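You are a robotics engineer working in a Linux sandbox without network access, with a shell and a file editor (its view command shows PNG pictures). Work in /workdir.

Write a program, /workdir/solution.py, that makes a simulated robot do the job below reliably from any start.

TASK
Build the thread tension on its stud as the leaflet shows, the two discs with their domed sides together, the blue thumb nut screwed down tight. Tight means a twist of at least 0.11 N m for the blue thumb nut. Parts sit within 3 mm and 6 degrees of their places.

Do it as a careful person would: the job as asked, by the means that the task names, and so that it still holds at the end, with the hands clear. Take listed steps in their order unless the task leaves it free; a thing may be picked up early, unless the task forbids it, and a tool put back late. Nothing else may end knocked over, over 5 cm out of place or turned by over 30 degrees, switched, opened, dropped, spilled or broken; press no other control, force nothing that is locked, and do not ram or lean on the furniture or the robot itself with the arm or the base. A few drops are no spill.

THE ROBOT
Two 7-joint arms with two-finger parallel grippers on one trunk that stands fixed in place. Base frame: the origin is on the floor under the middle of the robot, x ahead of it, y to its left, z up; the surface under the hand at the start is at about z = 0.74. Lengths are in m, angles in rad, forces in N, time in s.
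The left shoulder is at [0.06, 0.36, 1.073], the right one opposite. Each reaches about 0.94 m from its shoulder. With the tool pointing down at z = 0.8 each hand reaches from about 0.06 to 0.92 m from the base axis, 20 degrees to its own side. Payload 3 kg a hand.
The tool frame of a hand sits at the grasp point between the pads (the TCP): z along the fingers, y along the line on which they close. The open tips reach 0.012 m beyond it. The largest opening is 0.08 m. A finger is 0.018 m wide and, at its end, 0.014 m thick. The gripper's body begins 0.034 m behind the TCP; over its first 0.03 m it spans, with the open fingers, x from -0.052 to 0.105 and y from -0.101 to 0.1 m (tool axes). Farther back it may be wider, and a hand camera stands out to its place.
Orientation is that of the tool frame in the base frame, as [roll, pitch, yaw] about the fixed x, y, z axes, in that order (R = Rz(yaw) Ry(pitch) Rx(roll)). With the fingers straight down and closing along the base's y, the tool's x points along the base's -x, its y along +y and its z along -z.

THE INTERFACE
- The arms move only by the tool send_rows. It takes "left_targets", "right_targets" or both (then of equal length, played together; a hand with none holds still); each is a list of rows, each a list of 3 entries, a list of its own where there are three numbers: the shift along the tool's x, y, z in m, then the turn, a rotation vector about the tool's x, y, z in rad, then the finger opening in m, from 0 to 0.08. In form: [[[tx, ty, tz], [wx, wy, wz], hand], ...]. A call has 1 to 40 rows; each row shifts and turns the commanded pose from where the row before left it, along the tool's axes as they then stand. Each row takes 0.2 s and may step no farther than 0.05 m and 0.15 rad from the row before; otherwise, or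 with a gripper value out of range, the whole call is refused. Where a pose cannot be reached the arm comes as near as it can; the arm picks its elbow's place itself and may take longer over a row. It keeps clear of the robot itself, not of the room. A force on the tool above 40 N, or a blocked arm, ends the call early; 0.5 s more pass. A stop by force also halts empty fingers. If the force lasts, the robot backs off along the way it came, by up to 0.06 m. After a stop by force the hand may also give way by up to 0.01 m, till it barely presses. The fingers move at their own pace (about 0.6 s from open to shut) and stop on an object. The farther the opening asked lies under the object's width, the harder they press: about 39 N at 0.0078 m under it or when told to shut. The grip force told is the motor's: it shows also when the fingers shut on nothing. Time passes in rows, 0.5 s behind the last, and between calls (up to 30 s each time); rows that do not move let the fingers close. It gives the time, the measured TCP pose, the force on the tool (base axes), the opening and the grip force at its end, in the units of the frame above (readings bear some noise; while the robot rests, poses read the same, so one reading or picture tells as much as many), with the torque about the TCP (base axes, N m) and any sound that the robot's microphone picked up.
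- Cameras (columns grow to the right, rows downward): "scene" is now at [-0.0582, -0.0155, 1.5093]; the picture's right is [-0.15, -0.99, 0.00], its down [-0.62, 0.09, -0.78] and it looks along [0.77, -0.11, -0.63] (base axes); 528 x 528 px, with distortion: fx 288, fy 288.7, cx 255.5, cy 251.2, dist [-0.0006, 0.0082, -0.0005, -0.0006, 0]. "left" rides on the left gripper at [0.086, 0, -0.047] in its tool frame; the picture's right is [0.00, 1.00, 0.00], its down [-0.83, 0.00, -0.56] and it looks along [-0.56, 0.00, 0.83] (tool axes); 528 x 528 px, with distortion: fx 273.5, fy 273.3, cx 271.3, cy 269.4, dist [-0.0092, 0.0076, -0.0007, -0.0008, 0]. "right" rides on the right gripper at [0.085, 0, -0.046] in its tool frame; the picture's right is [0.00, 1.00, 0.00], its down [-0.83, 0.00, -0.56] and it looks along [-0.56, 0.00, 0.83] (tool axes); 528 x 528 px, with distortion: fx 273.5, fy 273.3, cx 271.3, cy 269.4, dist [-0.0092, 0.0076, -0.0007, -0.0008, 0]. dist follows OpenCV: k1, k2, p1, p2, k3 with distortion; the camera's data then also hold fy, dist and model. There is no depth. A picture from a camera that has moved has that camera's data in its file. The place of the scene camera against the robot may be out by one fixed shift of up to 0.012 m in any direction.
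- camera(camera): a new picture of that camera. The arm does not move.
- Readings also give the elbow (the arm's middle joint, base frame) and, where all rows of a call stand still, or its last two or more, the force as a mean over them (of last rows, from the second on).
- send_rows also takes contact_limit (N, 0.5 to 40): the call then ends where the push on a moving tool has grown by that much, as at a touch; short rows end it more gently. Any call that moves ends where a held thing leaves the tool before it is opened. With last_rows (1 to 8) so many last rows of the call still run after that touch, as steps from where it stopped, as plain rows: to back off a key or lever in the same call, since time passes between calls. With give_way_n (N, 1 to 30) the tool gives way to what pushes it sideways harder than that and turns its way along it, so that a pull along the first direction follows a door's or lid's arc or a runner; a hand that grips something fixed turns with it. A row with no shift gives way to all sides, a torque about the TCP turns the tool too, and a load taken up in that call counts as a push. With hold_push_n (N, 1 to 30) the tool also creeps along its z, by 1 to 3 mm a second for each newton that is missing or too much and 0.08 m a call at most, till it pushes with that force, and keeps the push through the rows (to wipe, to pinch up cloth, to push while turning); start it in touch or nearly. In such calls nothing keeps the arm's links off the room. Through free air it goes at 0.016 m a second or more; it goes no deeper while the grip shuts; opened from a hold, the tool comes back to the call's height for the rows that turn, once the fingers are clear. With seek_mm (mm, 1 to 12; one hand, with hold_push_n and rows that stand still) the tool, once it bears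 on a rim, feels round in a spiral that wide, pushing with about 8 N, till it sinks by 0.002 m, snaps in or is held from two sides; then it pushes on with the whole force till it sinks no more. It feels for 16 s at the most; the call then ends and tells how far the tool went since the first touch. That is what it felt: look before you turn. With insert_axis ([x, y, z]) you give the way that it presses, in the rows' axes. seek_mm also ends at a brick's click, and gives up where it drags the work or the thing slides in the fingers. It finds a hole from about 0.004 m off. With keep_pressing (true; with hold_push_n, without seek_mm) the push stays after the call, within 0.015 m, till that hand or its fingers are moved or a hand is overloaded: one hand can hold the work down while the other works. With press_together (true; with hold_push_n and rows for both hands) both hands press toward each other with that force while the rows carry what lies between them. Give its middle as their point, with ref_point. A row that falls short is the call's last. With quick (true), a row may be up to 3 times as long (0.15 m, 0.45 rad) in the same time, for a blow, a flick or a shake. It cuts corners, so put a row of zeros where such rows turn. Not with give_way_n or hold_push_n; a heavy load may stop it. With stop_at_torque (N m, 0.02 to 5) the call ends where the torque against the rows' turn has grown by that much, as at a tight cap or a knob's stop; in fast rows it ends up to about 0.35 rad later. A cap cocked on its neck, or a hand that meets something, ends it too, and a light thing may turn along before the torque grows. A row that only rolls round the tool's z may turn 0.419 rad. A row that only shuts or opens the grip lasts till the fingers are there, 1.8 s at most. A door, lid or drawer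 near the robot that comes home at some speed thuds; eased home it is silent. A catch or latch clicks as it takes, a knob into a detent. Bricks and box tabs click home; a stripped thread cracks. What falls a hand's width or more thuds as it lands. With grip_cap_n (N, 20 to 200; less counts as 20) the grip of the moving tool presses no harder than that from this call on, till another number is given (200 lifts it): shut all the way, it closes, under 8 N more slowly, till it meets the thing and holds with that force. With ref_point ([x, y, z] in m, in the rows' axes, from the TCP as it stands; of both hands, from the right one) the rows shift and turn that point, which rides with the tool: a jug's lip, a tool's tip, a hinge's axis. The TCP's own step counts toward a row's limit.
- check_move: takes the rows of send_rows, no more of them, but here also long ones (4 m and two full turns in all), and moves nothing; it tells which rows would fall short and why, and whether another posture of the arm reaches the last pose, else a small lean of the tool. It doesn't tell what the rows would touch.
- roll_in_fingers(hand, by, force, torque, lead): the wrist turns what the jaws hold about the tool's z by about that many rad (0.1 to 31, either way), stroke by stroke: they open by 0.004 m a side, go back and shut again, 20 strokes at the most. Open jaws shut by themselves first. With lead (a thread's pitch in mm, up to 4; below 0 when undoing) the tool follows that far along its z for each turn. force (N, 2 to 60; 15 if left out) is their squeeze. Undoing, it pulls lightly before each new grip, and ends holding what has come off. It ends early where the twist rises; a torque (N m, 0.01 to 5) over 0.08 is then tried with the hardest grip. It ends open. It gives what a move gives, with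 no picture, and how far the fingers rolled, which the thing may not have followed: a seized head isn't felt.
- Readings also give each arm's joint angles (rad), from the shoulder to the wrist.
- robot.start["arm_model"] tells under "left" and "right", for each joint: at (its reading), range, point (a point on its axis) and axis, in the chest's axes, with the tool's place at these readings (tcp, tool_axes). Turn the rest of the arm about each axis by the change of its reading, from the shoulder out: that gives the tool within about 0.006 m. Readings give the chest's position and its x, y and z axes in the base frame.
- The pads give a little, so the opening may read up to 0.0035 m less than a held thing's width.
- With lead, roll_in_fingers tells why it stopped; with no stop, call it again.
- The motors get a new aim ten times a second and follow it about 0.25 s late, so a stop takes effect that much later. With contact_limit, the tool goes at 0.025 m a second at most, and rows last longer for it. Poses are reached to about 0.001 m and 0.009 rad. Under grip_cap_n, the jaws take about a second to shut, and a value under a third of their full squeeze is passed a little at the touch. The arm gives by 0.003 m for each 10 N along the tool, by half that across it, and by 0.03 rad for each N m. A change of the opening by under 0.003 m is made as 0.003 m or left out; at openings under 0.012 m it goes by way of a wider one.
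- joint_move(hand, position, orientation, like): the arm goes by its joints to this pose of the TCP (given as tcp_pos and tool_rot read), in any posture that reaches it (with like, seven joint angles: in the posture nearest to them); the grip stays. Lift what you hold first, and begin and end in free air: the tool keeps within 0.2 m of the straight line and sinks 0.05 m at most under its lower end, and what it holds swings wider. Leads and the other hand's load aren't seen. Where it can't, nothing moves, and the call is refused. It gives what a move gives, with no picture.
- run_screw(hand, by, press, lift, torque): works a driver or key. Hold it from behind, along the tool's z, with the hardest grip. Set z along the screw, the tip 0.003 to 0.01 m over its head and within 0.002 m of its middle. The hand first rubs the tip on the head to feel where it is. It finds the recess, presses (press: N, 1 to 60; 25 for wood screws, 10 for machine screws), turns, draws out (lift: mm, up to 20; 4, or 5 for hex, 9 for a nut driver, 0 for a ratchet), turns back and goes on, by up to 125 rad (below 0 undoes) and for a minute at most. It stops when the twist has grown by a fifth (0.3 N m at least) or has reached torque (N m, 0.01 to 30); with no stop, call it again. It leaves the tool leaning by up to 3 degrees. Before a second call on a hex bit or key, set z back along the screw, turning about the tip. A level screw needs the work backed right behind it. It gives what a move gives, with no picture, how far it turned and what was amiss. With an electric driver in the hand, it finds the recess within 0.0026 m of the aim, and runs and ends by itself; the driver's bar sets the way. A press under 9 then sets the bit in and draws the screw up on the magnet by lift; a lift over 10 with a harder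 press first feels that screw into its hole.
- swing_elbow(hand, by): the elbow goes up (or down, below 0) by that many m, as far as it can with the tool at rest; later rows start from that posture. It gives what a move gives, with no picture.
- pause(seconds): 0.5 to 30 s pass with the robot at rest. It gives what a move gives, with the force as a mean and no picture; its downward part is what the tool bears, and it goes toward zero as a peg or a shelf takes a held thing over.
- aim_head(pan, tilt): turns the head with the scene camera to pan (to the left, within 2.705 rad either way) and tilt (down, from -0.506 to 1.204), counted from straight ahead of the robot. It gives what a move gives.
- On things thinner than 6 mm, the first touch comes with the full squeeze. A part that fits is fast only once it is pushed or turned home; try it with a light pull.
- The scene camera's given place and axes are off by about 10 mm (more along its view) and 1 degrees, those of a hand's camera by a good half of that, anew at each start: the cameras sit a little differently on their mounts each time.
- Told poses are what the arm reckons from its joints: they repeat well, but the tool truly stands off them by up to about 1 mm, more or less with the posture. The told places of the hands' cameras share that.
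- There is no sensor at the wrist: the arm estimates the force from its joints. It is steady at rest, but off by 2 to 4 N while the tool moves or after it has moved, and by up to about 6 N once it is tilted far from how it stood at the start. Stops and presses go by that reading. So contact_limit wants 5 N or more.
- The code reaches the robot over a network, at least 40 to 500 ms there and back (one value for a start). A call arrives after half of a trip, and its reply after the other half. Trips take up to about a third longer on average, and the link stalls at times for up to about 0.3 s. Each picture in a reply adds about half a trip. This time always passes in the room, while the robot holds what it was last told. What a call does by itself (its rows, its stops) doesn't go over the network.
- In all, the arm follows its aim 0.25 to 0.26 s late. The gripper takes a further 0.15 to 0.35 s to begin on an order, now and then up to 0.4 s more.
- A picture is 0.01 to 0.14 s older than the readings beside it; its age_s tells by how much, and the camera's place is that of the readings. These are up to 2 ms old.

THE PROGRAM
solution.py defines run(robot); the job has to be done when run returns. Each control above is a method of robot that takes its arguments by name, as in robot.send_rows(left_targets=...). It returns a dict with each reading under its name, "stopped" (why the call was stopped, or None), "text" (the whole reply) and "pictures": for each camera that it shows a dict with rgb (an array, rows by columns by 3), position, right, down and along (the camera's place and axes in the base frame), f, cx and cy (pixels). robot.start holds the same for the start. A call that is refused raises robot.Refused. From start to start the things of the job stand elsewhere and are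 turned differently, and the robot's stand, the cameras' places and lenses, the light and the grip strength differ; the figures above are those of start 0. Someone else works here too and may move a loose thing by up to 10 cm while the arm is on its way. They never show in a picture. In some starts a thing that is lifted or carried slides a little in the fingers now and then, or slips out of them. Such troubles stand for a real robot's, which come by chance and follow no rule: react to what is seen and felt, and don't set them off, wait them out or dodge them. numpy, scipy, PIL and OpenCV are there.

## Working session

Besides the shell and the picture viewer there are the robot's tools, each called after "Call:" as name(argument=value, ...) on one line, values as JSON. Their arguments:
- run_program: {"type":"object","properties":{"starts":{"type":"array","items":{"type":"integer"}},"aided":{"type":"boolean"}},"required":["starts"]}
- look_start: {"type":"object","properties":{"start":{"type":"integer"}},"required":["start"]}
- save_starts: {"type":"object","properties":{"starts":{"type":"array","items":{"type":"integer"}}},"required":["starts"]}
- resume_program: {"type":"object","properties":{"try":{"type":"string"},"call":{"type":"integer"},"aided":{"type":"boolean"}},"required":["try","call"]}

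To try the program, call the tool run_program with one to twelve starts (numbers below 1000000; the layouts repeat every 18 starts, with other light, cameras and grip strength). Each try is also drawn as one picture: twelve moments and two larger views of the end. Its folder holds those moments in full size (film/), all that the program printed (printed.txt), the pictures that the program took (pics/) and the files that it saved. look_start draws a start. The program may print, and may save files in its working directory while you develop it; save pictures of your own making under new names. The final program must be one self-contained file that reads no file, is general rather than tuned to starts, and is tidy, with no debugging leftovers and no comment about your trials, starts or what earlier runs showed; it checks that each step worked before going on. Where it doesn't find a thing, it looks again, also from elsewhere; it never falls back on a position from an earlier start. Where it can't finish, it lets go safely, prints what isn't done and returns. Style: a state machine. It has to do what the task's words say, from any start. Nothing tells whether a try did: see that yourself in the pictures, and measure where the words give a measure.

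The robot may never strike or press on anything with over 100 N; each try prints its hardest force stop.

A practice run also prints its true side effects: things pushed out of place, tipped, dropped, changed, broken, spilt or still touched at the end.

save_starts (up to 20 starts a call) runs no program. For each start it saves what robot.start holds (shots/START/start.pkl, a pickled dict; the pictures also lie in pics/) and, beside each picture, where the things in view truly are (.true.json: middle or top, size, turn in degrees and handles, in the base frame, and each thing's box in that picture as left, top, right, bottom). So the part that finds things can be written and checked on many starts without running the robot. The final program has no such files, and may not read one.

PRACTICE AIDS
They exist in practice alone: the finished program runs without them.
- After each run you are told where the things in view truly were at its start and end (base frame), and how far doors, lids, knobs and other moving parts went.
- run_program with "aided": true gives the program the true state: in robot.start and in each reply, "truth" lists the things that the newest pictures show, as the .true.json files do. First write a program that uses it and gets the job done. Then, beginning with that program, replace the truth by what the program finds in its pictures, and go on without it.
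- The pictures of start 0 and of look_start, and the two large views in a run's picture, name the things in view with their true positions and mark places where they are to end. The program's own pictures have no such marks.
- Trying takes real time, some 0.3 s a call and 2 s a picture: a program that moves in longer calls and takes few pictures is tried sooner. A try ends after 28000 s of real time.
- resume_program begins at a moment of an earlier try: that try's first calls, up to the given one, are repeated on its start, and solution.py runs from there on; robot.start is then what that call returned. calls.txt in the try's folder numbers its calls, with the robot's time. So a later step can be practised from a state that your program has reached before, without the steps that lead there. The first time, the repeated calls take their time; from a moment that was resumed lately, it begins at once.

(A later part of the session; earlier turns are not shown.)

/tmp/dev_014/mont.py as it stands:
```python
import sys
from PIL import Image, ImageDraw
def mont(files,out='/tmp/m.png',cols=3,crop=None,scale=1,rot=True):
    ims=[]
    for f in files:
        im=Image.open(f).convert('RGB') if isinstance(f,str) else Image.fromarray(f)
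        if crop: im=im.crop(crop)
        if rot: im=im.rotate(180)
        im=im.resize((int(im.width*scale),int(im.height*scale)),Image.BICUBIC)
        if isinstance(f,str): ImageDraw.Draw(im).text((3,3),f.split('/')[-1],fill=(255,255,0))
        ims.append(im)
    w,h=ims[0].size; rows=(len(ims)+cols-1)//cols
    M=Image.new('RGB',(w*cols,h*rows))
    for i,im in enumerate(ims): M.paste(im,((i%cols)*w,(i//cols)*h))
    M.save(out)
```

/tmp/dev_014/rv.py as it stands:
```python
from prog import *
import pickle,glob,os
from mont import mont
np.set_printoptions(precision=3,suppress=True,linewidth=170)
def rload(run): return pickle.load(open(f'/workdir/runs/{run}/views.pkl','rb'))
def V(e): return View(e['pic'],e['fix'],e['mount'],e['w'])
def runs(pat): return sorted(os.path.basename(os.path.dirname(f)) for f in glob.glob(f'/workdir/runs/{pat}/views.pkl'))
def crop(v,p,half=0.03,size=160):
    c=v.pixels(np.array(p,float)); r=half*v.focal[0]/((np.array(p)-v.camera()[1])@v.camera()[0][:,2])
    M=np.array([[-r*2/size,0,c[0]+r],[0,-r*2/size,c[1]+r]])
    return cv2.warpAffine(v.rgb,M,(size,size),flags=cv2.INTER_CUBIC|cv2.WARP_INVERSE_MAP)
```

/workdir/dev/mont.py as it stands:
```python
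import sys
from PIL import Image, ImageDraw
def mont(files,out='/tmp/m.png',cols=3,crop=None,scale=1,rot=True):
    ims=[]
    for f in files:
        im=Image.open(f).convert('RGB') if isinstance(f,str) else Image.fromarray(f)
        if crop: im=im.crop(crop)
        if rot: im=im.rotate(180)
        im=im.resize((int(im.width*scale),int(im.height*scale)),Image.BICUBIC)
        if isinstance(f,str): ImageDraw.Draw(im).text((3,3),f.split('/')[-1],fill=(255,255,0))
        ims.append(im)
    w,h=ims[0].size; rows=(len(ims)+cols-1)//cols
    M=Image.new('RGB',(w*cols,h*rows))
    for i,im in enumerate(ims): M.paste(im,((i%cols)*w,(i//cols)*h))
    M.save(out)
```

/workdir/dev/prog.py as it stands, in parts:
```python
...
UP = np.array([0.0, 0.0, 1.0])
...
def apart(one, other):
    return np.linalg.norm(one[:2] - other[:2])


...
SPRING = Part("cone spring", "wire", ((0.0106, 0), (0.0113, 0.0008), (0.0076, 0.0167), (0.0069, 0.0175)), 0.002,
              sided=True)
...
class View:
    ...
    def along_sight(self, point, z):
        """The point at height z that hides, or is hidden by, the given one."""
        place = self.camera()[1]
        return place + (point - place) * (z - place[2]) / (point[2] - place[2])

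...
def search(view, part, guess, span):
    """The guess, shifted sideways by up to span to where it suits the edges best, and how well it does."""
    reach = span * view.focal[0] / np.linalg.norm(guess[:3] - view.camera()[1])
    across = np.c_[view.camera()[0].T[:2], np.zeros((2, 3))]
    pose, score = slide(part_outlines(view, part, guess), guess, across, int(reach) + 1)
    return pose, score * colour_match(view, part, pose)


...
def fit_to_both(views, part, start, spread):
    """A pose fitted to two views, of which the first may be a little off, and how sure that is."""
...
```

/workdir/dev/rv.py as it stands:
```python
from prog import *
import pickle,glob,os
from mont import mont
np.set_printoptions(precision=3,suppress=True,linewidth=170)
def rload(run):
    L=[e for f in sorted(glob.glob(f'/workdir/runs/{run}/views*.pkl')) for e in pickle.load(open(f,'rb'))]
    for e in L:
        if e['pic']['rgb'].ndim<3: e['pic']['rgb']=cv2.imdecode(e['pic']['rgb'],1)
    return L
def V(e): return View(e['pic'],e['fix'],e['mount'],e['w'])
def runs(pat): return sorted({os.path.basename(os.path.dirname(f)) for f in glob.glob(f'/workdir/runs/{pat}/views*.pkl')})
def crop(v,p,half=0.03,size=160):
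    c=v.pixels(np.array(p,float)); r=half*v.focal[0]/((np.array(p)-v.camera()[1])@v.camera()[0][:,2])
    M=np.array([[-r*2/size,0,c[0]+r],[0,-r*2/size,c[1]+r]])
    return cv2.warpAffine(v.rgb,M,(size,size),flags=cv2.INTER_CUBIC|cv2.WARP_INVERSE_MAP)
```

```bash
cd /workdir/runs; f(){ sed 's/ ([0-9.]*s)//; s/truth\[/T[/' | cut -c1-165; }; awk '/#120 built4/{p=1} /#147 built/{p=0} p' 018_start11/log.txt | grep -v "^ALIGN\|find_stud" | f; echo; awk '/#159 built/{p=1} /^CARRY/{if(p)exit} p' 018_start11/log.txt | f; echo; awk '/#116 built/{p=1} /^SURVEY/{if(p)exit} p' 018_start9/log.txt | f;  awk '/#136 built/{p=1} /^LAY_/{if(p)exit} p' 018_start9/log.txt | f; cd ../dev; python3 -c "
from rv import *
L=rload('018_start11'); ims=[]
for k in (48,49,50,51,52,54,58,61,62):
    e=L[k]; t=[t['centre'] for t in e['truth'] if t['name'][:4]=='cone']; ims.append(crop(V(e),t[0] if t and k<60 else [.594,-.042,.742],.04,176))
L=rload('018_start9')
for k in (41,42,43,47,48,49,50,51,52):
    e=L[k]; t=[t['centre'] for t in e['truth'] if t['name'][:4]=='tens']; ims.append(crop(V(e),t[-1],.04,176))
mont(ims,cols=9,rot=False)"
```

```text
CHOOSE t167.6 #120 built4 [563.7 -2.7 764.0 0.00 0.00 1.00] 
MEASURE t167.6 #120 built4 [478.4 172.4 770.8] 
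  view48 #122 right [477.4 172.3 859.5 0.00 -0.00] w0.0336 T[([0.474, 0.175, 0.771], 0)]
      sightings [468.9 174.9 770.8]0.80 [432.4 199.8 770.8]0.49 [425.1 157.4 770.8]0.37 [423.6 239.2 770.8]0.25
  view49 #124 right [469.0 174.8 857.3 -1.05 -0.00] w0.0336 T[([0.474, 0.175, 0.771], 0)]
      measure [479.8 174.8 760.8 0.00 0.00 1.00] 0.71
GRASP t175.4 #124 built4 [479.8 174.8 760.8 0.00 0.00 1.00] 
      stance_to_grasp [479.8 174.8 763.7 0.00 0.00]
  view50 #127 right [479.8 174.6 763.8 0.00 0.00] w0.0336 T[([0.474, 0.175, 0.771], 0)]
      locate [486.4 174.2 760.7 0.00 0.00 1.00] 0.39
CHECK_HOLD t186.8 #129 built4 [479.8 174.8 760.8 0.00 0.00 1.00] [0.0 0.0 3.1 -0.00 -0.00 -1.00]
  view51 #130 right [479.6 174.4 800.5 0.00 0.00] w0.0217 T[([0.474, 0.174, 0.808], 3)]
      find_in_hand [-3.3 0.0 -3.2 0.14 -0.00 -0.99] 0.67
CARRY t186.8 #130 built4 [479.8 174.8 760.8 0.00 0.00 1.00] [-3.3 0.0 -3.2 0.14 -0.00 -0.99]
      stance_to_place [623.3 -71.2 807.1 -0.26 -0.14]
  view52 #132 right [624.1 -71.3 853.6 -0.26 -0.14] w0.0217 T[([0.619, -0.07, 0.861], 9)]
      find_in_hand [-3.2 0.0 -3.0 0.14 -0.00 -0.99] 0.67
  view53 #134 right [622.9 -71.2 837.0 -0.26 -0.14] w0.0217 T[([0.618, -0.07, 0.845], 9)]
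      find_in_hand [-2.1 0.1 -3.7 0.24 -0.00 -0.97] 0.67
  view54 #136 right [623.7 -71.6 836.2 -0.26 -0.26] w0.0217 T[([0.62, -0.071, 0.845], 15)]
      find_in_hand [-2.0 0.0 -3.6 0.24 -0.00 -0.97] 0.78
THREAD t196.4 #136 built4 [479.8 174.8 760.8 0.00 0.00 1.00] [-2.0 0.0 -3.6 0.24 -0.00 -0.97]
    #137 t199.0 STOP stopped in row 5 (right hand): the force on the tool changed by as much as was asked |  z=[0.6238, -0.0712, 0.8264] w=0.0217
  view55 #139 right [623.8 -71.5 836.4 -0.26 -0.25] w0.0217 T[([0.615, -0.069, 0.845], 22)]
      find_in_hand [-2.1 -0.0 2.2 0.49 -0.01 -0.87] 0.82
  view56 #141 right [625.1 -71.8 842.5 -0.26 -0.51] w0.0217 T[([0.618, -0.07, 0.853], 8)]
      find_in_hand [-2.0 -0.0 2.2 0.48 -0.01 -0.88] 0.92
  view57 #143 right [625.1 -71.8 841.5 -0.26 -0.51] w0.0217 T[([0.618, -0.07, 0.852], 8)]
      find_in_hand [-1.9 0.0 2.2 0.48 -0.01 -0.88] 0.93
THREAD t204.4 #143 built4 [479.8 174.8 760.8 0.00 0.00 1.00] [-1.9 0.0 2.2 0.48 -0.01 -0.88]
    #144 t207.1 STOP stopped in row 7 (right hand): the force on the tool changed by as much as was asked |  z=[0.6251, -0.0719, 0.8242] w=0.0217
INSPECT t208.4 #145 built4 [479.8 174.8 760.8 0.00 0.00 1.00] 
  view58 #147 right [627.2 -72.2 858.0 0.00 0.01] w0.0336 T[([0.474, -0.062, 0.749], 0)]
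      locate [618.5 -71.1 803.6 0.00 -0.00 1.00] 0.01
      sightings [583.8 -44.8 770.8]0.47
      sightings_by_shape [600.6 -32.1 752.8]0.44 [674.8 -125.7 743.0]0.40

CHOOSE t234.8 #159 built4 [425.1 157.4 770.8] 
MEASURE t234.8 #159 built4 [481.9 -60.1 770.8] 
  view65 #161 right [481.2 -59.7 859.1 -0.01 0.01] w0.0336 T[([0.474, -0.062, 0.749], 0)]
      sightings [457.3 -60.5 770.8]0.73
  view66 #163 right [458.1 -61.0 858.0 1.05 0.00] w0.0336 T[([0.474, -0.062, 0.749], 0)]
      measure [474.6 -61.6 748.8 0.00 0.00 1.00] 0.81
GRASP t242.7 #163 built4 [474.6 -61.6 748.8 0.00 0.00 1.00] 
      stance_to_grasp [474.6 -61.6 751.7 0.00 0.00]
  view67 #166 right [473.3 -61.2 752.3 0.00 -0.01] w0.0336 T[([0.474, -0.062, 0.749], 0)]
      locate [475.8 -61.7 748.1 0.00 0.00 1.00] 0.69
CHECK_HOLD t256.2 #169 built4 [474.6 -61.6 748.8 0.00 0.00 1.00] [-0.0 0.0 4.2 0.01 -0.00 -1.00]
  view68 #170 right [476.1 -62.2 799.2 0.00 -0.01] w0.0217 T[([0.474, -0.062, 0.796], 0)]
      find_in_hand [2.2 -0.1 3.1 0.01 0.00 -1.00] 0.84

GRASP t173.4 #116 built2 [667.1 -176.8 754.2 0.00 0.00 1.00] 
      stance_to_grasp [667.1 -176.8 763.7 -0.26 0.00]
  view43 #119 right [667.0 -177.0 764.2 -0.26 0.00] w0.0445 T[([0.725, 0.085, 0.784], 0), ([0.666, -0.176, 0.754], 180)]
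      locate [665.3 -176.4 755.0 -0.00 -0.00 1.00] 0.94
    #122 t184.1 STOP stopped in row 5 (right hand): the held thing left the tool |  z=[0.6651, -0.177, 0.7998] w=0.018
CHECK_HOLD t184.1 #122 built2 [667.1 -176.8 754.2 0.00 0.00 1.00] [0.1 -0.0 9.3 -0.00 0.00 -1.00]
The tension disc, dome down has left the fingers; looking for it.
```

View /tmp/m.png

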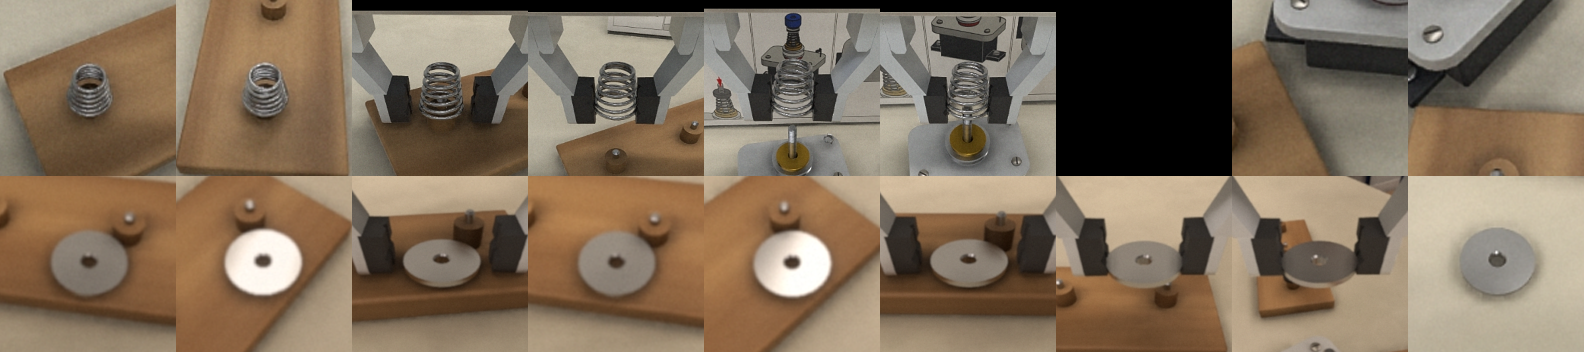

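```bash
cd /workdir/runs; f(){ sed 's/ ([0-9.]*s)//; s/truth\[/T[/' | cut -c1-175; }; awk '/#106 built/{p=1} /^MEAS/{if(p)exit} p' 018_start10/log.txt | f; grep SHORT 018_start9/log.txt; cd ../dev; cat > t_s2.py <<'EOF'
from rv import *
for r in runs('018_*'):
    L=rload(r)
    for a,b in zip(L,L[1:]):
        t=[t for t in b['truth'] if t['name'][:4]=='cone']
        if a['state']==b['state']=='MEASURE' and a['built']==4 and b['n']-a['n']==2 and t and apart(np.array(t[0]['centre']),V(a).tcp)<.03:
            vs=[V(a),V(b)]; c=np.r_[t[0]['centre'],UP]; c[2]=round(c[2]-.00875,3)+.00875
            p,s=fit_to_both(vs,SPRING,c,[.004,.004]+[1e-5]*4)
            print(r,(p-c)[:3]*1e3,round(s,2),[( ((v.along_sight(q[:3],c[2])-c[:3])*1e3).round(1)[:2],round(float(sc),2)) for v in vs for q,sc in [search(v,SPRING,c,.012),search(v,SPRING,c,.002)]])
EOF
python3 t_s2.py
```

```text
GRASP t210.5 #106 built3 [780.0 315.4 763.7 0.11 -0.09 0.99] 
      stance_to_grasp [780.9 314.5 769.5 -0.79 -0.21]
  view37 #109 left [781.6 314.3 768.9 -0.79 -0.21] w0.0377 T[([0.779, 0.316, 0.764], 0)]
      locate [779.8 315.0 763.4 0.11 -0.09 0.99] 0.66
CHECK_HOLD t221.9 #112 built3 [780.0 315.4 763.7 0.11 -0.09 0.99] [0.1 -0.0 5.6 0.06 0.00 -1.00]
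  view38 #113 left [780.9 313.8 799.5 -0.79 -0.21] w0.0261 T[([0.779, 0.316, 0.795], 1)]
      find_in_hand [-0.0 0.1 5.2 0.10 0.00 -0.99] 1.00
LAY_DOWN t221.9 #113 built3 [780.0 315.4 763.7 0.11 -0.09 0.99] [-0.0 0.1 5.2 0.10 0.00 -0.99]
      stance_to_place [682.5 55.0 753.7 0.00 -0.10]
    SHORT right [726.1 84.1 859.9] [716.3 47.6 853.5 -1.92 -0.00] [ 1.157  1.52  -1.454  1.014  1.464  1.499  2.068]
018_start10 [ 0.233 -0.718 -0.   ] 0.88 [(array([0.7, 0. ]), 0.88), (array([0.7, 0. ]), 0.88), (array([ 0.4, -0.6]), 0.77), (array([ 0.4, -0.6]), 0.77)]
018_start11 [-0.005  0.348 -0.   ] 0.75 [(array([0.7, 0. ]), 0.82), (array([0.7, 0. ]), 0.82), (array([ 0.7, -1.2]), 0.83), (array([ 0.7, -1.2]), 0.83)]
018_start11 [0.641 0.423 0.   ] 0.82 [(array([-1.4,  0. ]), 0.83), (array([-1.4,  0. ]), 0.83), (array([ 0.6, -0.3]), 0.78), (array([ 0.6, -0.3]), 0.78)]
018_start12 [ 1.229 -0.084 -0.   ] 0.85 [(array([1.4, 0.6]), 0.87), (array([1.4, 0.6]), 0.87), (array([1.4, 0. ]), 0.84), (array([1.4, 0. ]), 0.84)]
018_start9 [ 1.27   0.857 -0.   ] 0.81 [(array([ 1.4, -0. ]), 0.91), (array([ 1.4, -0. ]), 0.91), (array([0.9, 1.1]), 0.93), (array([0.9, 1.1]), 0.93)]
```

```bash
cd /workdir; ls; ls dev; wc -l dev/p*.py; cat dev/mk.sh; cat dev/p1_geometry.py
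```

```text
dev
pics
runs
shots
solution.py
start0
anom.py
cal0.py
cal1.py
cal2.py
cam.py
data.py
e1.py
e10.py
e11.py
e2.py
e3.py
e4.py
e5.py
e6.py
e7.py
e8.py
e9.py
fit.py
fix0.npy
lib.py
mk.sh
mont.py
old015
p1_geometry.py
p2_finding.py
p3_arm.py
p4_room.py
p5_job.py
prog.py
prog_018.py
rv.py
st.py
t_base.py
t_body.py
t_cal.py
t_clear.py
t_disc0.py
t_disc1.py
t_disc2.py
t_disc3.py
t_hand.py
t_hand2.py
t_insp.py
t_leaf.py
t_loc.py
t_map.py
t_meas.py
t_moves.py
t_plan.py
t_s2.py
t_side.py
t_sight.py
t_spring.py
tail_dev.py
try_ortho.py
x0.npy
   380 dev/p1_geometry.py
   258 dev/p2_finding.py
    90 dev/p3_arm.py
   195 dev/p4_room.py
   388 dev/p5_job.py
  1311 dev/prog.py
  1311 dev/prog_018.py
  3933 total
#!/bin/bash
# concatenates the parts
cd /workdir/dev; cat p[0-9]_*.py > prog.py
"""Builds the thread tension on its stud: felt, two discs dome to dome, brass washer, spring, stop washer, nut."""
from dataclasses import dataclass
from enum import Enum, auto
from functools import cached_property

import cv2
import numpy as np
from scipy import ndimage
from scipy.spatial.transform import Rotation

UP = np.array([0.0, 0.0, 1.0])
DOWN_TOOL = np.diag([-1.0, 1.0, -1.0])


def unit(vector):
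    return vector / np.linalg.norm(vector)


def apart(one, other):
    return np.linalg.norm(one[:2] - other[:2])


def at_height(place, z):
    return np.r_[place[:2], z]


def angle_between(one, other):
    return np.arccos(np.clip(unit(one) @ unit(other), -1, 1))


def turn(axis, angle):
    return Rotation.from_euler(axis, angle).as_matrix()


def rotvec(vector):
    return Rotation.from_rotvec(vector).as_matrix()


def hand_axes(yaw=0.0, pitch=0.0):
    """Tool axes with the camera looking toward yaw and the fingers down, their tips tilted ahead by pitch."""
    return turn("yz", [-pitch, yaw]) @ DOWN_TOOL


def pitch_to_level(axis):
    """The pitch of the hand at which this direction, given in tool axes, points up."""
    return np.arctan2(-axis[0], -axis[2])


def flipped(pose):
    return np.r_[pose[:3], -pose[3:]]


def rings(profile, count=40):
    """Points of a body of revolution given as (radius, height) pairs."""
    angle = np.linspace(0, 2 * np.pi, count, endpoint=False)
    return np.vstack([np.c_[r * np.cos(angle), r * np.sin(angle), np.full(count, z)] for r, z in profile])


def rounded_rectangle(half_x, half_y, radius, z):
    arc = np.linspace(0, np.pi / 2, 7)
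    return np.vstack([np.c_[sx * (half_x - radius) + radius * np.cos(arc + k * np.pi / 2),
                            sy * (half_y - radius) + radius * np.sin(arc + k * np.pi / 2), np.full(7, z)]
                      for k, (sx, sy) in enumerate([(1, 1), (-1, 1), (-1, -1), (1, -1)])])


def bevelled(radius, low, high, bevel):
    return ((radius - bevel, low), (radius, low + bevel), (radius, high - bevel), (radius - bevel, high))


# ---------------------------------------------------------------- the things of the job

@dataclass(frozen=True)
class Part:
    """A part as it goes on the stud. Its pose is six numbers: its middle and the direction of its axis."""
    name: str
    colour: str
    profile: tuple          # (radius, height) of its outline, from the underside up
    girth: float            # the height at which it is widest
    upper: tuple = ()       # rings that show on its upper side
    lower: tuple = ()       # and on its underside
    sided: bool = False     # whether it matters which way up it goes

    @property
    def radius(self):
        return max(r for r, _ in self.profile)

    @property
    def height(self):
        return max(z for _, z in self.profile)

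    def lying(self, place, z):
        """Its pose when it lies level at this place with its underside at z."""
        return np.r_[place[:2], z + self.height / 2, UP]

    def on_axis(self, pose, height):
        return pose[:3] + unit(pose[3:]) * (height - self.height / 2)

    def placed(self, points, pose):
        axis = unit(pose[3:6])
        across = unit(np.cross(axis, [0.6, 0.3, -0.74]))
        return (points - UP * self.height / 2) @ np.array([across, np.cross(axis, across), axis]) + pose[:3]


FELT = Part("red felt washer", "red", bevelled(0.0149, 0, 0.0042, 0.0006), 0.002, ((0.0036, 0.0041),))
DOME_UP = Part("tension disc, dome up", "steel", ((0.017, 0), (0.017, 0.0022), (0.005, 0.0044)), 0.0011,
               ((0.017, 0.0022), (0.0038, 0.0043)), ((0.017, 0), (0.0038, 0.0001)), True)
DOME_DOWN = Part("tension disc, dome down", "steel", ((0.005, 0), (0.017, 0.0022), (0.017, 0.0044)), 0.0033,
                 ((0.017, 0.0044), (0.0038, 0.0043)), ((0.017, 0.0022), (0.0038, 0.0001)), True)
BRASS = Part("brass release washer", "brass", bevelled(0.0135, 0, 0.004, 0.0005), 0.002, ((0.0038, 0.004),))
SPRING = Part("cone spring", "wire", ((0.0106, 0), (0.0113, 0.0008), (0.0076, 0.0167), (0.0069, 0.0175)), 0.002,
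              sided=True)
STOP = Part("black stop washer", "black", bevelled(0.010, 0, 0.004, 0.0006), 0.002)
NUT = Part("blue thumb nut", "blue", ((0.007, 0),) + bevelled(0.0119, 0.003, 0.012, 0.0006), 0.007,
           ((0.0032, 0.0116),), ((0.0032, 0.0002), (0.007, 0)), True)
LEAFLET_ORDER = (FELT, DOME_UP, DOME_DOWN, BRASS, SPRING, STOP, NUT)

TABLE_Z = 0.74
BOARD_Z, PEG_Z, PLATE_Z = TABLE_Z + 0.012, TABLE_Z + 0.022, TABLE_Z + 0.038
LEVELS = (PEG_Z, BOARD_Z, TABLE_Z, PLATE_Z)     # what a loose part can lie on
STUD_LENGTH, PITCH = 0.048, 0.001
TIP_Z = PLATE_Z + STUD_LENGTH
PLATE = np.vstack([rounded_rectangle(0.0298, 0.0477, 0.012, z) for z in (0, -0.0074)])
BASE = np.vstack([PLATE] + [rounded_rectangle(x, y, 0.002, TABLE_Z - PLATE_Z) for x, y in ((0.025, 0.04), (0.014, 0.062))])
STUD = ((0.003, 0), (0.003, STUD_LENGTH - 0.0011), (0.0019, STUD_LENGTH))

# The black pad of one finger in tool axes, y counted from half the opening, and its four sharp edges.
PAD = np.array([[-0.0077, 0.0025, -0.0063], [-0.0077, 0.0079, -0.0063], [0.0088, 0.0081, -0.006],
                [0.0088, 0.0094, -0.006], [0.0088, 0.0094, 0.0095], [0.0088, 0.002, 0.0095]])
PAD_EDGES = np.array([[0, 1], [1, 2], [3, 4], [4, 5], [6, 7], [7, 8], [9, 10], [10, 11]])
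FINGER = np.array([[x, y, z] for x in (-0.01, 0.01)
                   for y, z in ((-0.001, 0.012), (0.015, 0.012), (-0.001, -0.007), (0.012, -0.036), (0.036, -0.036))])
MOUNT_SPREAD = np.array([0.008, 0.008, 0.015, 0.01, 0.01, 0.01])    # how far a hand camera may sit off its told place


def both_fingers(points, opening):
    one = points + [0, opening / 2, 0]
    return np.vstack([one, one * [1, -1, 1]])


# ---------------------------------------------------------------- pictures

MAP_CORNER, MAP_CELL, MAP_SHAPE = np.array([1.05, 0.7]), 0.0015, (500, 870)     # the table, seen from above


def map_place(cell):
    return MAP_CORNER - MAP_CELL * np.asarray(cell)


def map_cell(place):
    cell = np.round((MAP_CORNER - np.asarray(place)[..., :2]) / MAP_CELL).astype(int)
    return tuple(np.moveaxis(cell.clip(0, np.subtract(MAP_SHAPE, 1)), -1, 0))


def map_points(z):
    return np.dstack([map_place(np.moveaxis(np.indices(MAP_SHAPE), 0, -1)), np.full(MAP_SHAPE, z)])


def ramp(value, zero_at, one_at):
    return np.clip((value - zero_at) / (one_at - zero_at), 0, 1)


class View:
    """A picture with its camera. fix = the camera's shift and turn from its told place, in its own axes."""

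    def __init__(self, picture, fix=np.zeros(6), mount=None, opening=0.08):
        self.rgb = np.ascontiguousarray(picture["rgb"])
        self.size = self.rgb.shape[0]
        u, _, vt = np.linalg.svd(np.array([picture["right"], picture["down"], picture["along"]], float).T)
        self.told_axes, self.told_place = u @ vt, np.array(picture["position"], float)
        self.focal = np.array([picture["f"], picture.get("fy", picture["f"])])
        self.centre = np.array([picture["cx"], picture["cy"]])
        self.dist = np.array(picture.get("dist", np.zeros(5)), float)
        self.fix, self.opening, self.map_pixels = fix, opening, {}
        if mount is not None:
            self.tool_axes = self.told_axes @ mount[0].T
            self.tcp = self.told_place - self.tool_axes @ mount[1]

    def camera(self, fix=None):
        fix = self.fix if fix is None else fix
        return self.told_axes @ rotvec(fix[3:]), self.told_place + self.told_axes @ fix[:3]

    def pixels(self, points, fix=None):
        axes, place = self.camera(fix)
        seen = (points - place) @ axes
        depth = np.maximum(seen[..., 2], 0.01)
        x, y = np.clip(seen[..., 0] / depth, -2, 2), np.clip(seen[..., 1] / depth, -2, 2)
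        k1, k2, p1, p2, k3 = self.dist
        r2 = x * x + y * y
        gain = 1 + r2 * (k1 + r2 * (k2 + r2 * k3))
        return np.stack([x * gain + 2 * p1 * x * y + p2 * (r2 + 2 * x * x),
                         y * gain + 2 * p2 * x * y + p1 * (r2 + 2 * y * y)], -1) * self.focal + self.centre

    def from_tool(self, points):
        return points @ self.tool_axes.T + self.tcp

    def pose_from_tool(self, pose):
        return np.r_[self.from_tool(pose[:3]), self.tool_axes @ pose[3:]]

    def along_sight(self, point, z):
        """The point at height z that hides, or is hidden by, the given one."""
        place = self.camera()[1]
        return place + (point - place) * (z - place[2]) / (point[2] - place[2])

    def covered_by(self, bodies, margin=2):
        mask = np.zeros((self.size, self.size), np.uint8)
        for points in bodies:
            cv2.fillConvexPoly(mask, cv2.convexHull(self.pixels(points).round().astype(np.int32)), 1)
        return cv2.dilate(mask, np.ones((2 * margin + 1,) * 2, np.uint8)) > 0

    @cached_property
    def hand_mask(self):
        mask = self.covered_by(np.split(self.from_tool(both_fingers(FINGER, self.opening)), 2))
        mask[int(self.pixels(self.from_tool(np.array([0.012, 0, -0.024])))[1]):] = True
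        return mask

    @cached_property
    def soft(self):
        return cv2.GaussianBlur(self.rgb.astype(np.float32), (0, 0), 0.6)

    @cached_property
    def shades(self):
        """Log brightness, redness and yellowness of each pixel, counted from those of the table."""
        red, green, blue = np.log(self.soft + 6).transpose(2, 0, 1)
        shades = np.dstack([green, red - green, green - blue])
        u, v = self.pixels(map_points(TABLE_Z)[130:-30:4, 100:-70:4]).reshape(-1, 2).T.round().astype(int)
        inside = (u >= 0) & (u < self.size) & (v >= 0) & (v < self.size)
        u, v = u[inside], v[inside]
        return shades - np.median(shades[v, u][~self.hand_mask[v, u]], axis=0)

    @cached_property
    def colours(self):
        """How much each pixel looks like each material, from 0 to 1."""
        light, redness, yellowness = self.shades.transpose(2, 0, 1)
        warmth = redness + yellowness
        grey = ramp(yellowness, -0.35, -0.2) * ramp(redness, -0.2, -0.12)
        colours = {
            "red": ramp(redness - yellowness, 0.2, 0.45) * ramp(redness, 0.25, 0.45),
            "blue": ramp(yellowness, -0.3, -0.55),
            "brass": ramp(yellowness - redness, 0.2, 0.4) * ramp(yellowness, 0.35, 0.5),
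            "black": ramp(light, -0.6, -0.9) * ramp(warmth, 0.4, 0.2) * grey,
            "steel": ramp(warmth, -0.04, -0.1) * ramp(light, -0.65, -0.45) * grey,
            "wire": ramp(warmth, 0.35, 0.15) * ramp(light, -0.15, -0.35) * ramp(light, -1.2, -0.9) * grey,
            "table": ramp(warmth, -0.055, -0.03) * ramp(warmth, 0.15, 0.08) * ramp(light, -0.6, -0.4),
            "wood": ramp(warmth, 0.15, 0.3) * ramp(np.abs(yellowness - redness), 0.3, 0.15),
            "seen": np.ones_like(light)}
        return {name: (share * ~self.hand_mask).astype(np.float32) for name, share in colours.items()}

    def from_above(self, colour, z):
        """A material's share, laid out on the map of the table as if everything lay at height z."""
        if z not in self.map_pixels:
            self.map_pixels[z] = self.pixels(map_points(z)).astype(np.float32)
        return cv2.remap(self.colours[colour], self.map_pixels[z], None, cv2.INTER_LINEAR)

    @cached_property
    def edge_maps(self):
        """How clearly an edge runs through each pixel, for eight directions of its normal."""
        blurred = cv2.GaussianBlur(self.soft, (0, 0), 1.0)
        gx, gy = (cv2.Sobel(blurred, cv2.CV_32F, *order) / 8 for order in ((1, 0), (0, 1)))
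        xx, xy, yy = (gx * gx).sum(2), (gx * gy).sum(2), (gy * gy).sum(2)
        slope = [np.sqrt(np.abs(c * c * xx + 2 * c * s * xy + s * s * yy))
                 for c, s in ((float(np.cos(a)), float(np.sin(a))) for a in np.arange(8) * np.pi / 8)]
        return np.stack([np.tanh(np.maximum(slope[k] - slope[k - 4], 0) / 6) for k in range(8)])


# ---------------------------------------------------------------- fitting outlines to edges

def silhouette(pixels):
    corners = cv2.convexHull(pixels.astype(np.float32), returnPoints=False).ravel()
    return np.c_[corners, np.roll(corners, -1)]


def closed_line(pixels):
    return np.c_[np.arange(len(pixels)), np.roll(np.arange(len(pixels)), -1)]


@dataclass
class Outline:
    """Lines of a model in one picture: corners(parameters) gives pixels, lines(pixels) the pairs that are joined."""
    view: View
    corners: object
    lines: object = silhouette
    hidden: np.ndarray = None

    def trace(self, parameters, gap=1.5):
        """Points along the lines in view: their pixels, their normals, and how they are mixed from the corners."""
        pixels = self.corners(parameters)
        pairs = self.lines(pixels)
        length = np.linalg.norm(pixels[pairs[:, 1]] - pixels[pairs[:, 0]], axis=1) + 1e-9
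        ends = np.cumsum(length)
        way = np.arange(gap / 2, ends[-1], gap)
        k = np.searchsorted(ends, way)
        share = 1 - (ends[k] - way) / length[k]
        mix = np.zeros((len(k), len(pixels)))
        mix[np.arange(len(k)), pairs[k, 0]], mix[np.arange(len(k)), pairs[k, 1]] = 1 - share, share
        at = mix @ pixels
        normal = (pixels[pairs[k, 1]] - pixels[pairs[k, 0]])[:, ::-1] * [1, -1] / length[k, None]
        shown = ((at > 4) & (at < self.view.size - 5)).all(1)
        if self.hidden is not None:
            shown[shown] = ~self.hidden[at[shown, 1].round().astype(int), at[shown, 0].round().astype(int)]
        return at[shown], normal[shown], mix[shown]


def nearest_edges(image, at, normal, reach):
    """Offset along each normal to the likeliest edge, and that edge's contrast."""
    steps = np.arange(-reach - 1, reach + 1.01, 0.5)
    profile = 0
    for side in (-1, 0, 1):
        where = (at + side * normal[:, ::-1] * [1, -1])[:, None] + steps[:, None] * normal[:, None]
        profile = profile + cv2.remap(image, where.astype(np.float32), None, cv2.INTER_CUBIC,
                                      borderMode=cv2.BORDER_REPLICATE) / 3
    slope, steps = np.linalg.norm(profile[:, 2:] - profile[:, :-2], axis=2), steps[1:-1]
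    peaks = (slope[:, 1:-1] >= slope[:, :-2]) & (slope[:, 1:-1] > slope[:, 2:])
    merit = peaks * np.sqrt(slope[:, 1:-1]) * np.exp(-0.5 * (steps[1:-1] / reach) ** 2)
    k, row = merit.argmax(1) + 1, np.arange(len(at))
    before, top, after = slope[row, k - 1], slope[row, k], slope[row, k + 1]
    fraction = np.clip((before - after) / np.minimum(before - 2 * top + after, -1e-6), -1, 1)
    return steps[k] + 0.25 * fraction, top * peaks.any(1)


def fit(outlines, expected, spread, start=None, reaches=(4, 3, 2, 1.5, 1.5)):
    """Parameters that lay the outlines on edges, and for each outline the share of it that lies on one."""
    expected, firmness = np.array(expected, float), np.array(spread, float) ** -2
    x = expected.copy() if start is None else np.array(start, float)
    for reach in reaches:
        rows, offsets, contrasts = [], [], []
        for outline in outlines:
            at, normal, mix = outline.trace(x)
            offset, contrast = nearest_edges(outline.view.soft, at, normal, reach) if len(at) else (np.zeros(0),) * 2
            moved = [mix @ outline.corners(x + step) - at for step in np.eye(len(x)) * 1e-6]
            rows.append(np.stack([(m * normal).sum(1) / 1e-6 for m in moved], 1))
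            offsets.append(offset)
            contrasts.append(contrast)
        jacobian, offset = np.vstack(rows), np.concatenate(offsets)
        trust, step = np.clip((np.concatenate(contrasts) - 2) / 8, 0, 1), np.zeros(len(x))
        for power in (1, 1, 1, 2, 2, 2):
            weight = 2 * trust / (1 + ((offset - jacobian @ step) / (reach / 4)) ** 2) ** power
            step = np.linalg.solve(jacobian.T @ (jacobian * weight[:, None]) + np.diag(firmness),
                                   jacobian.T @ (weight * offset) + firmness * (expected - x))
        x = x + step
    support = [np.mean((np.abs(o - r @ step) < 0.8) & (c > 3.5)) if len(o) else 0.0
               for r, o, c in zip(rows, offsets, contrasts)]
    return x, np.array(support)


def slide(outlines, x, directions, span):
    """Coarse search within span pixels: the parameters, changed along two directions, and how well they suit."""
    total, count = np.zeros((2 * span + 1,) * 2, np.float32), 0
    maps = outlines[0].view.edge_maps
    size = maps.shape[1]
    for outline in outlines:
        at, normal, _ = outline.trace(x, gap=2.5)
        bins = np.round(np.arctan2(normal[:, 1], normal[:, 0]) / (np.pi / 8)).astype(int) % 8
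        for (u, v), k in zip(at.round().astype(int), bins):
            top, left = max(v - span, 0), max(u - span, 0)
            patch = maps[k, top:min(v + span + 1, size), left:min(u + span + 1, size)]
            total[top - v + span:, left - u + span:][:patch.shape[0], :patch.shape[1]] += patch
        count += len(at)
    v, u = np.unravel_index(total.argmax(), total.shape)
    middle = lambda values: outlines[0].corners(values).mean(0)
    target = middle(x) + [u - span, v - span]
    for _ in range(2):
        response = np.stack([middle(x + 1e-4 * d) - middle(x) for d in directions], 1) / 1e-4
        x = x + np.linalg.lstsq(response, target - middle(x), rcond=None)[0] @ directions
    return x, total.max() / max(count, 1)


def pad_outline(view):
    """The finger pads, as a function of the camera's fix (the first six parameters)."""
    points = view.from_tool(both_fingers(PAD, view.opening))
    return Outline(view, lambda x: view.pixels(points, x[:6]), lambda pixels: PAD_EDGES)


def calibrate_on_pads(view):
    """The camera's fix from where the finger pads show, and how well they were seen."""
    outlines = [pad_outline(view)]
    guesses = [slide(outlines, np.array([0, 0, depth, 0, 0, 0]), np.eye(6)[:2], 60)
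               for depth in np.arange(-0.036, 0.03, 0.002)]
    start = max(guesses, key=lambda guess: guess[1])[0]
    fix, support = fit(outlines, np.zeros(6), MOUNT_SPREAD * [2, 2, 2, 0.2, 0.2, 1], start)
    return fix, support[0]
```

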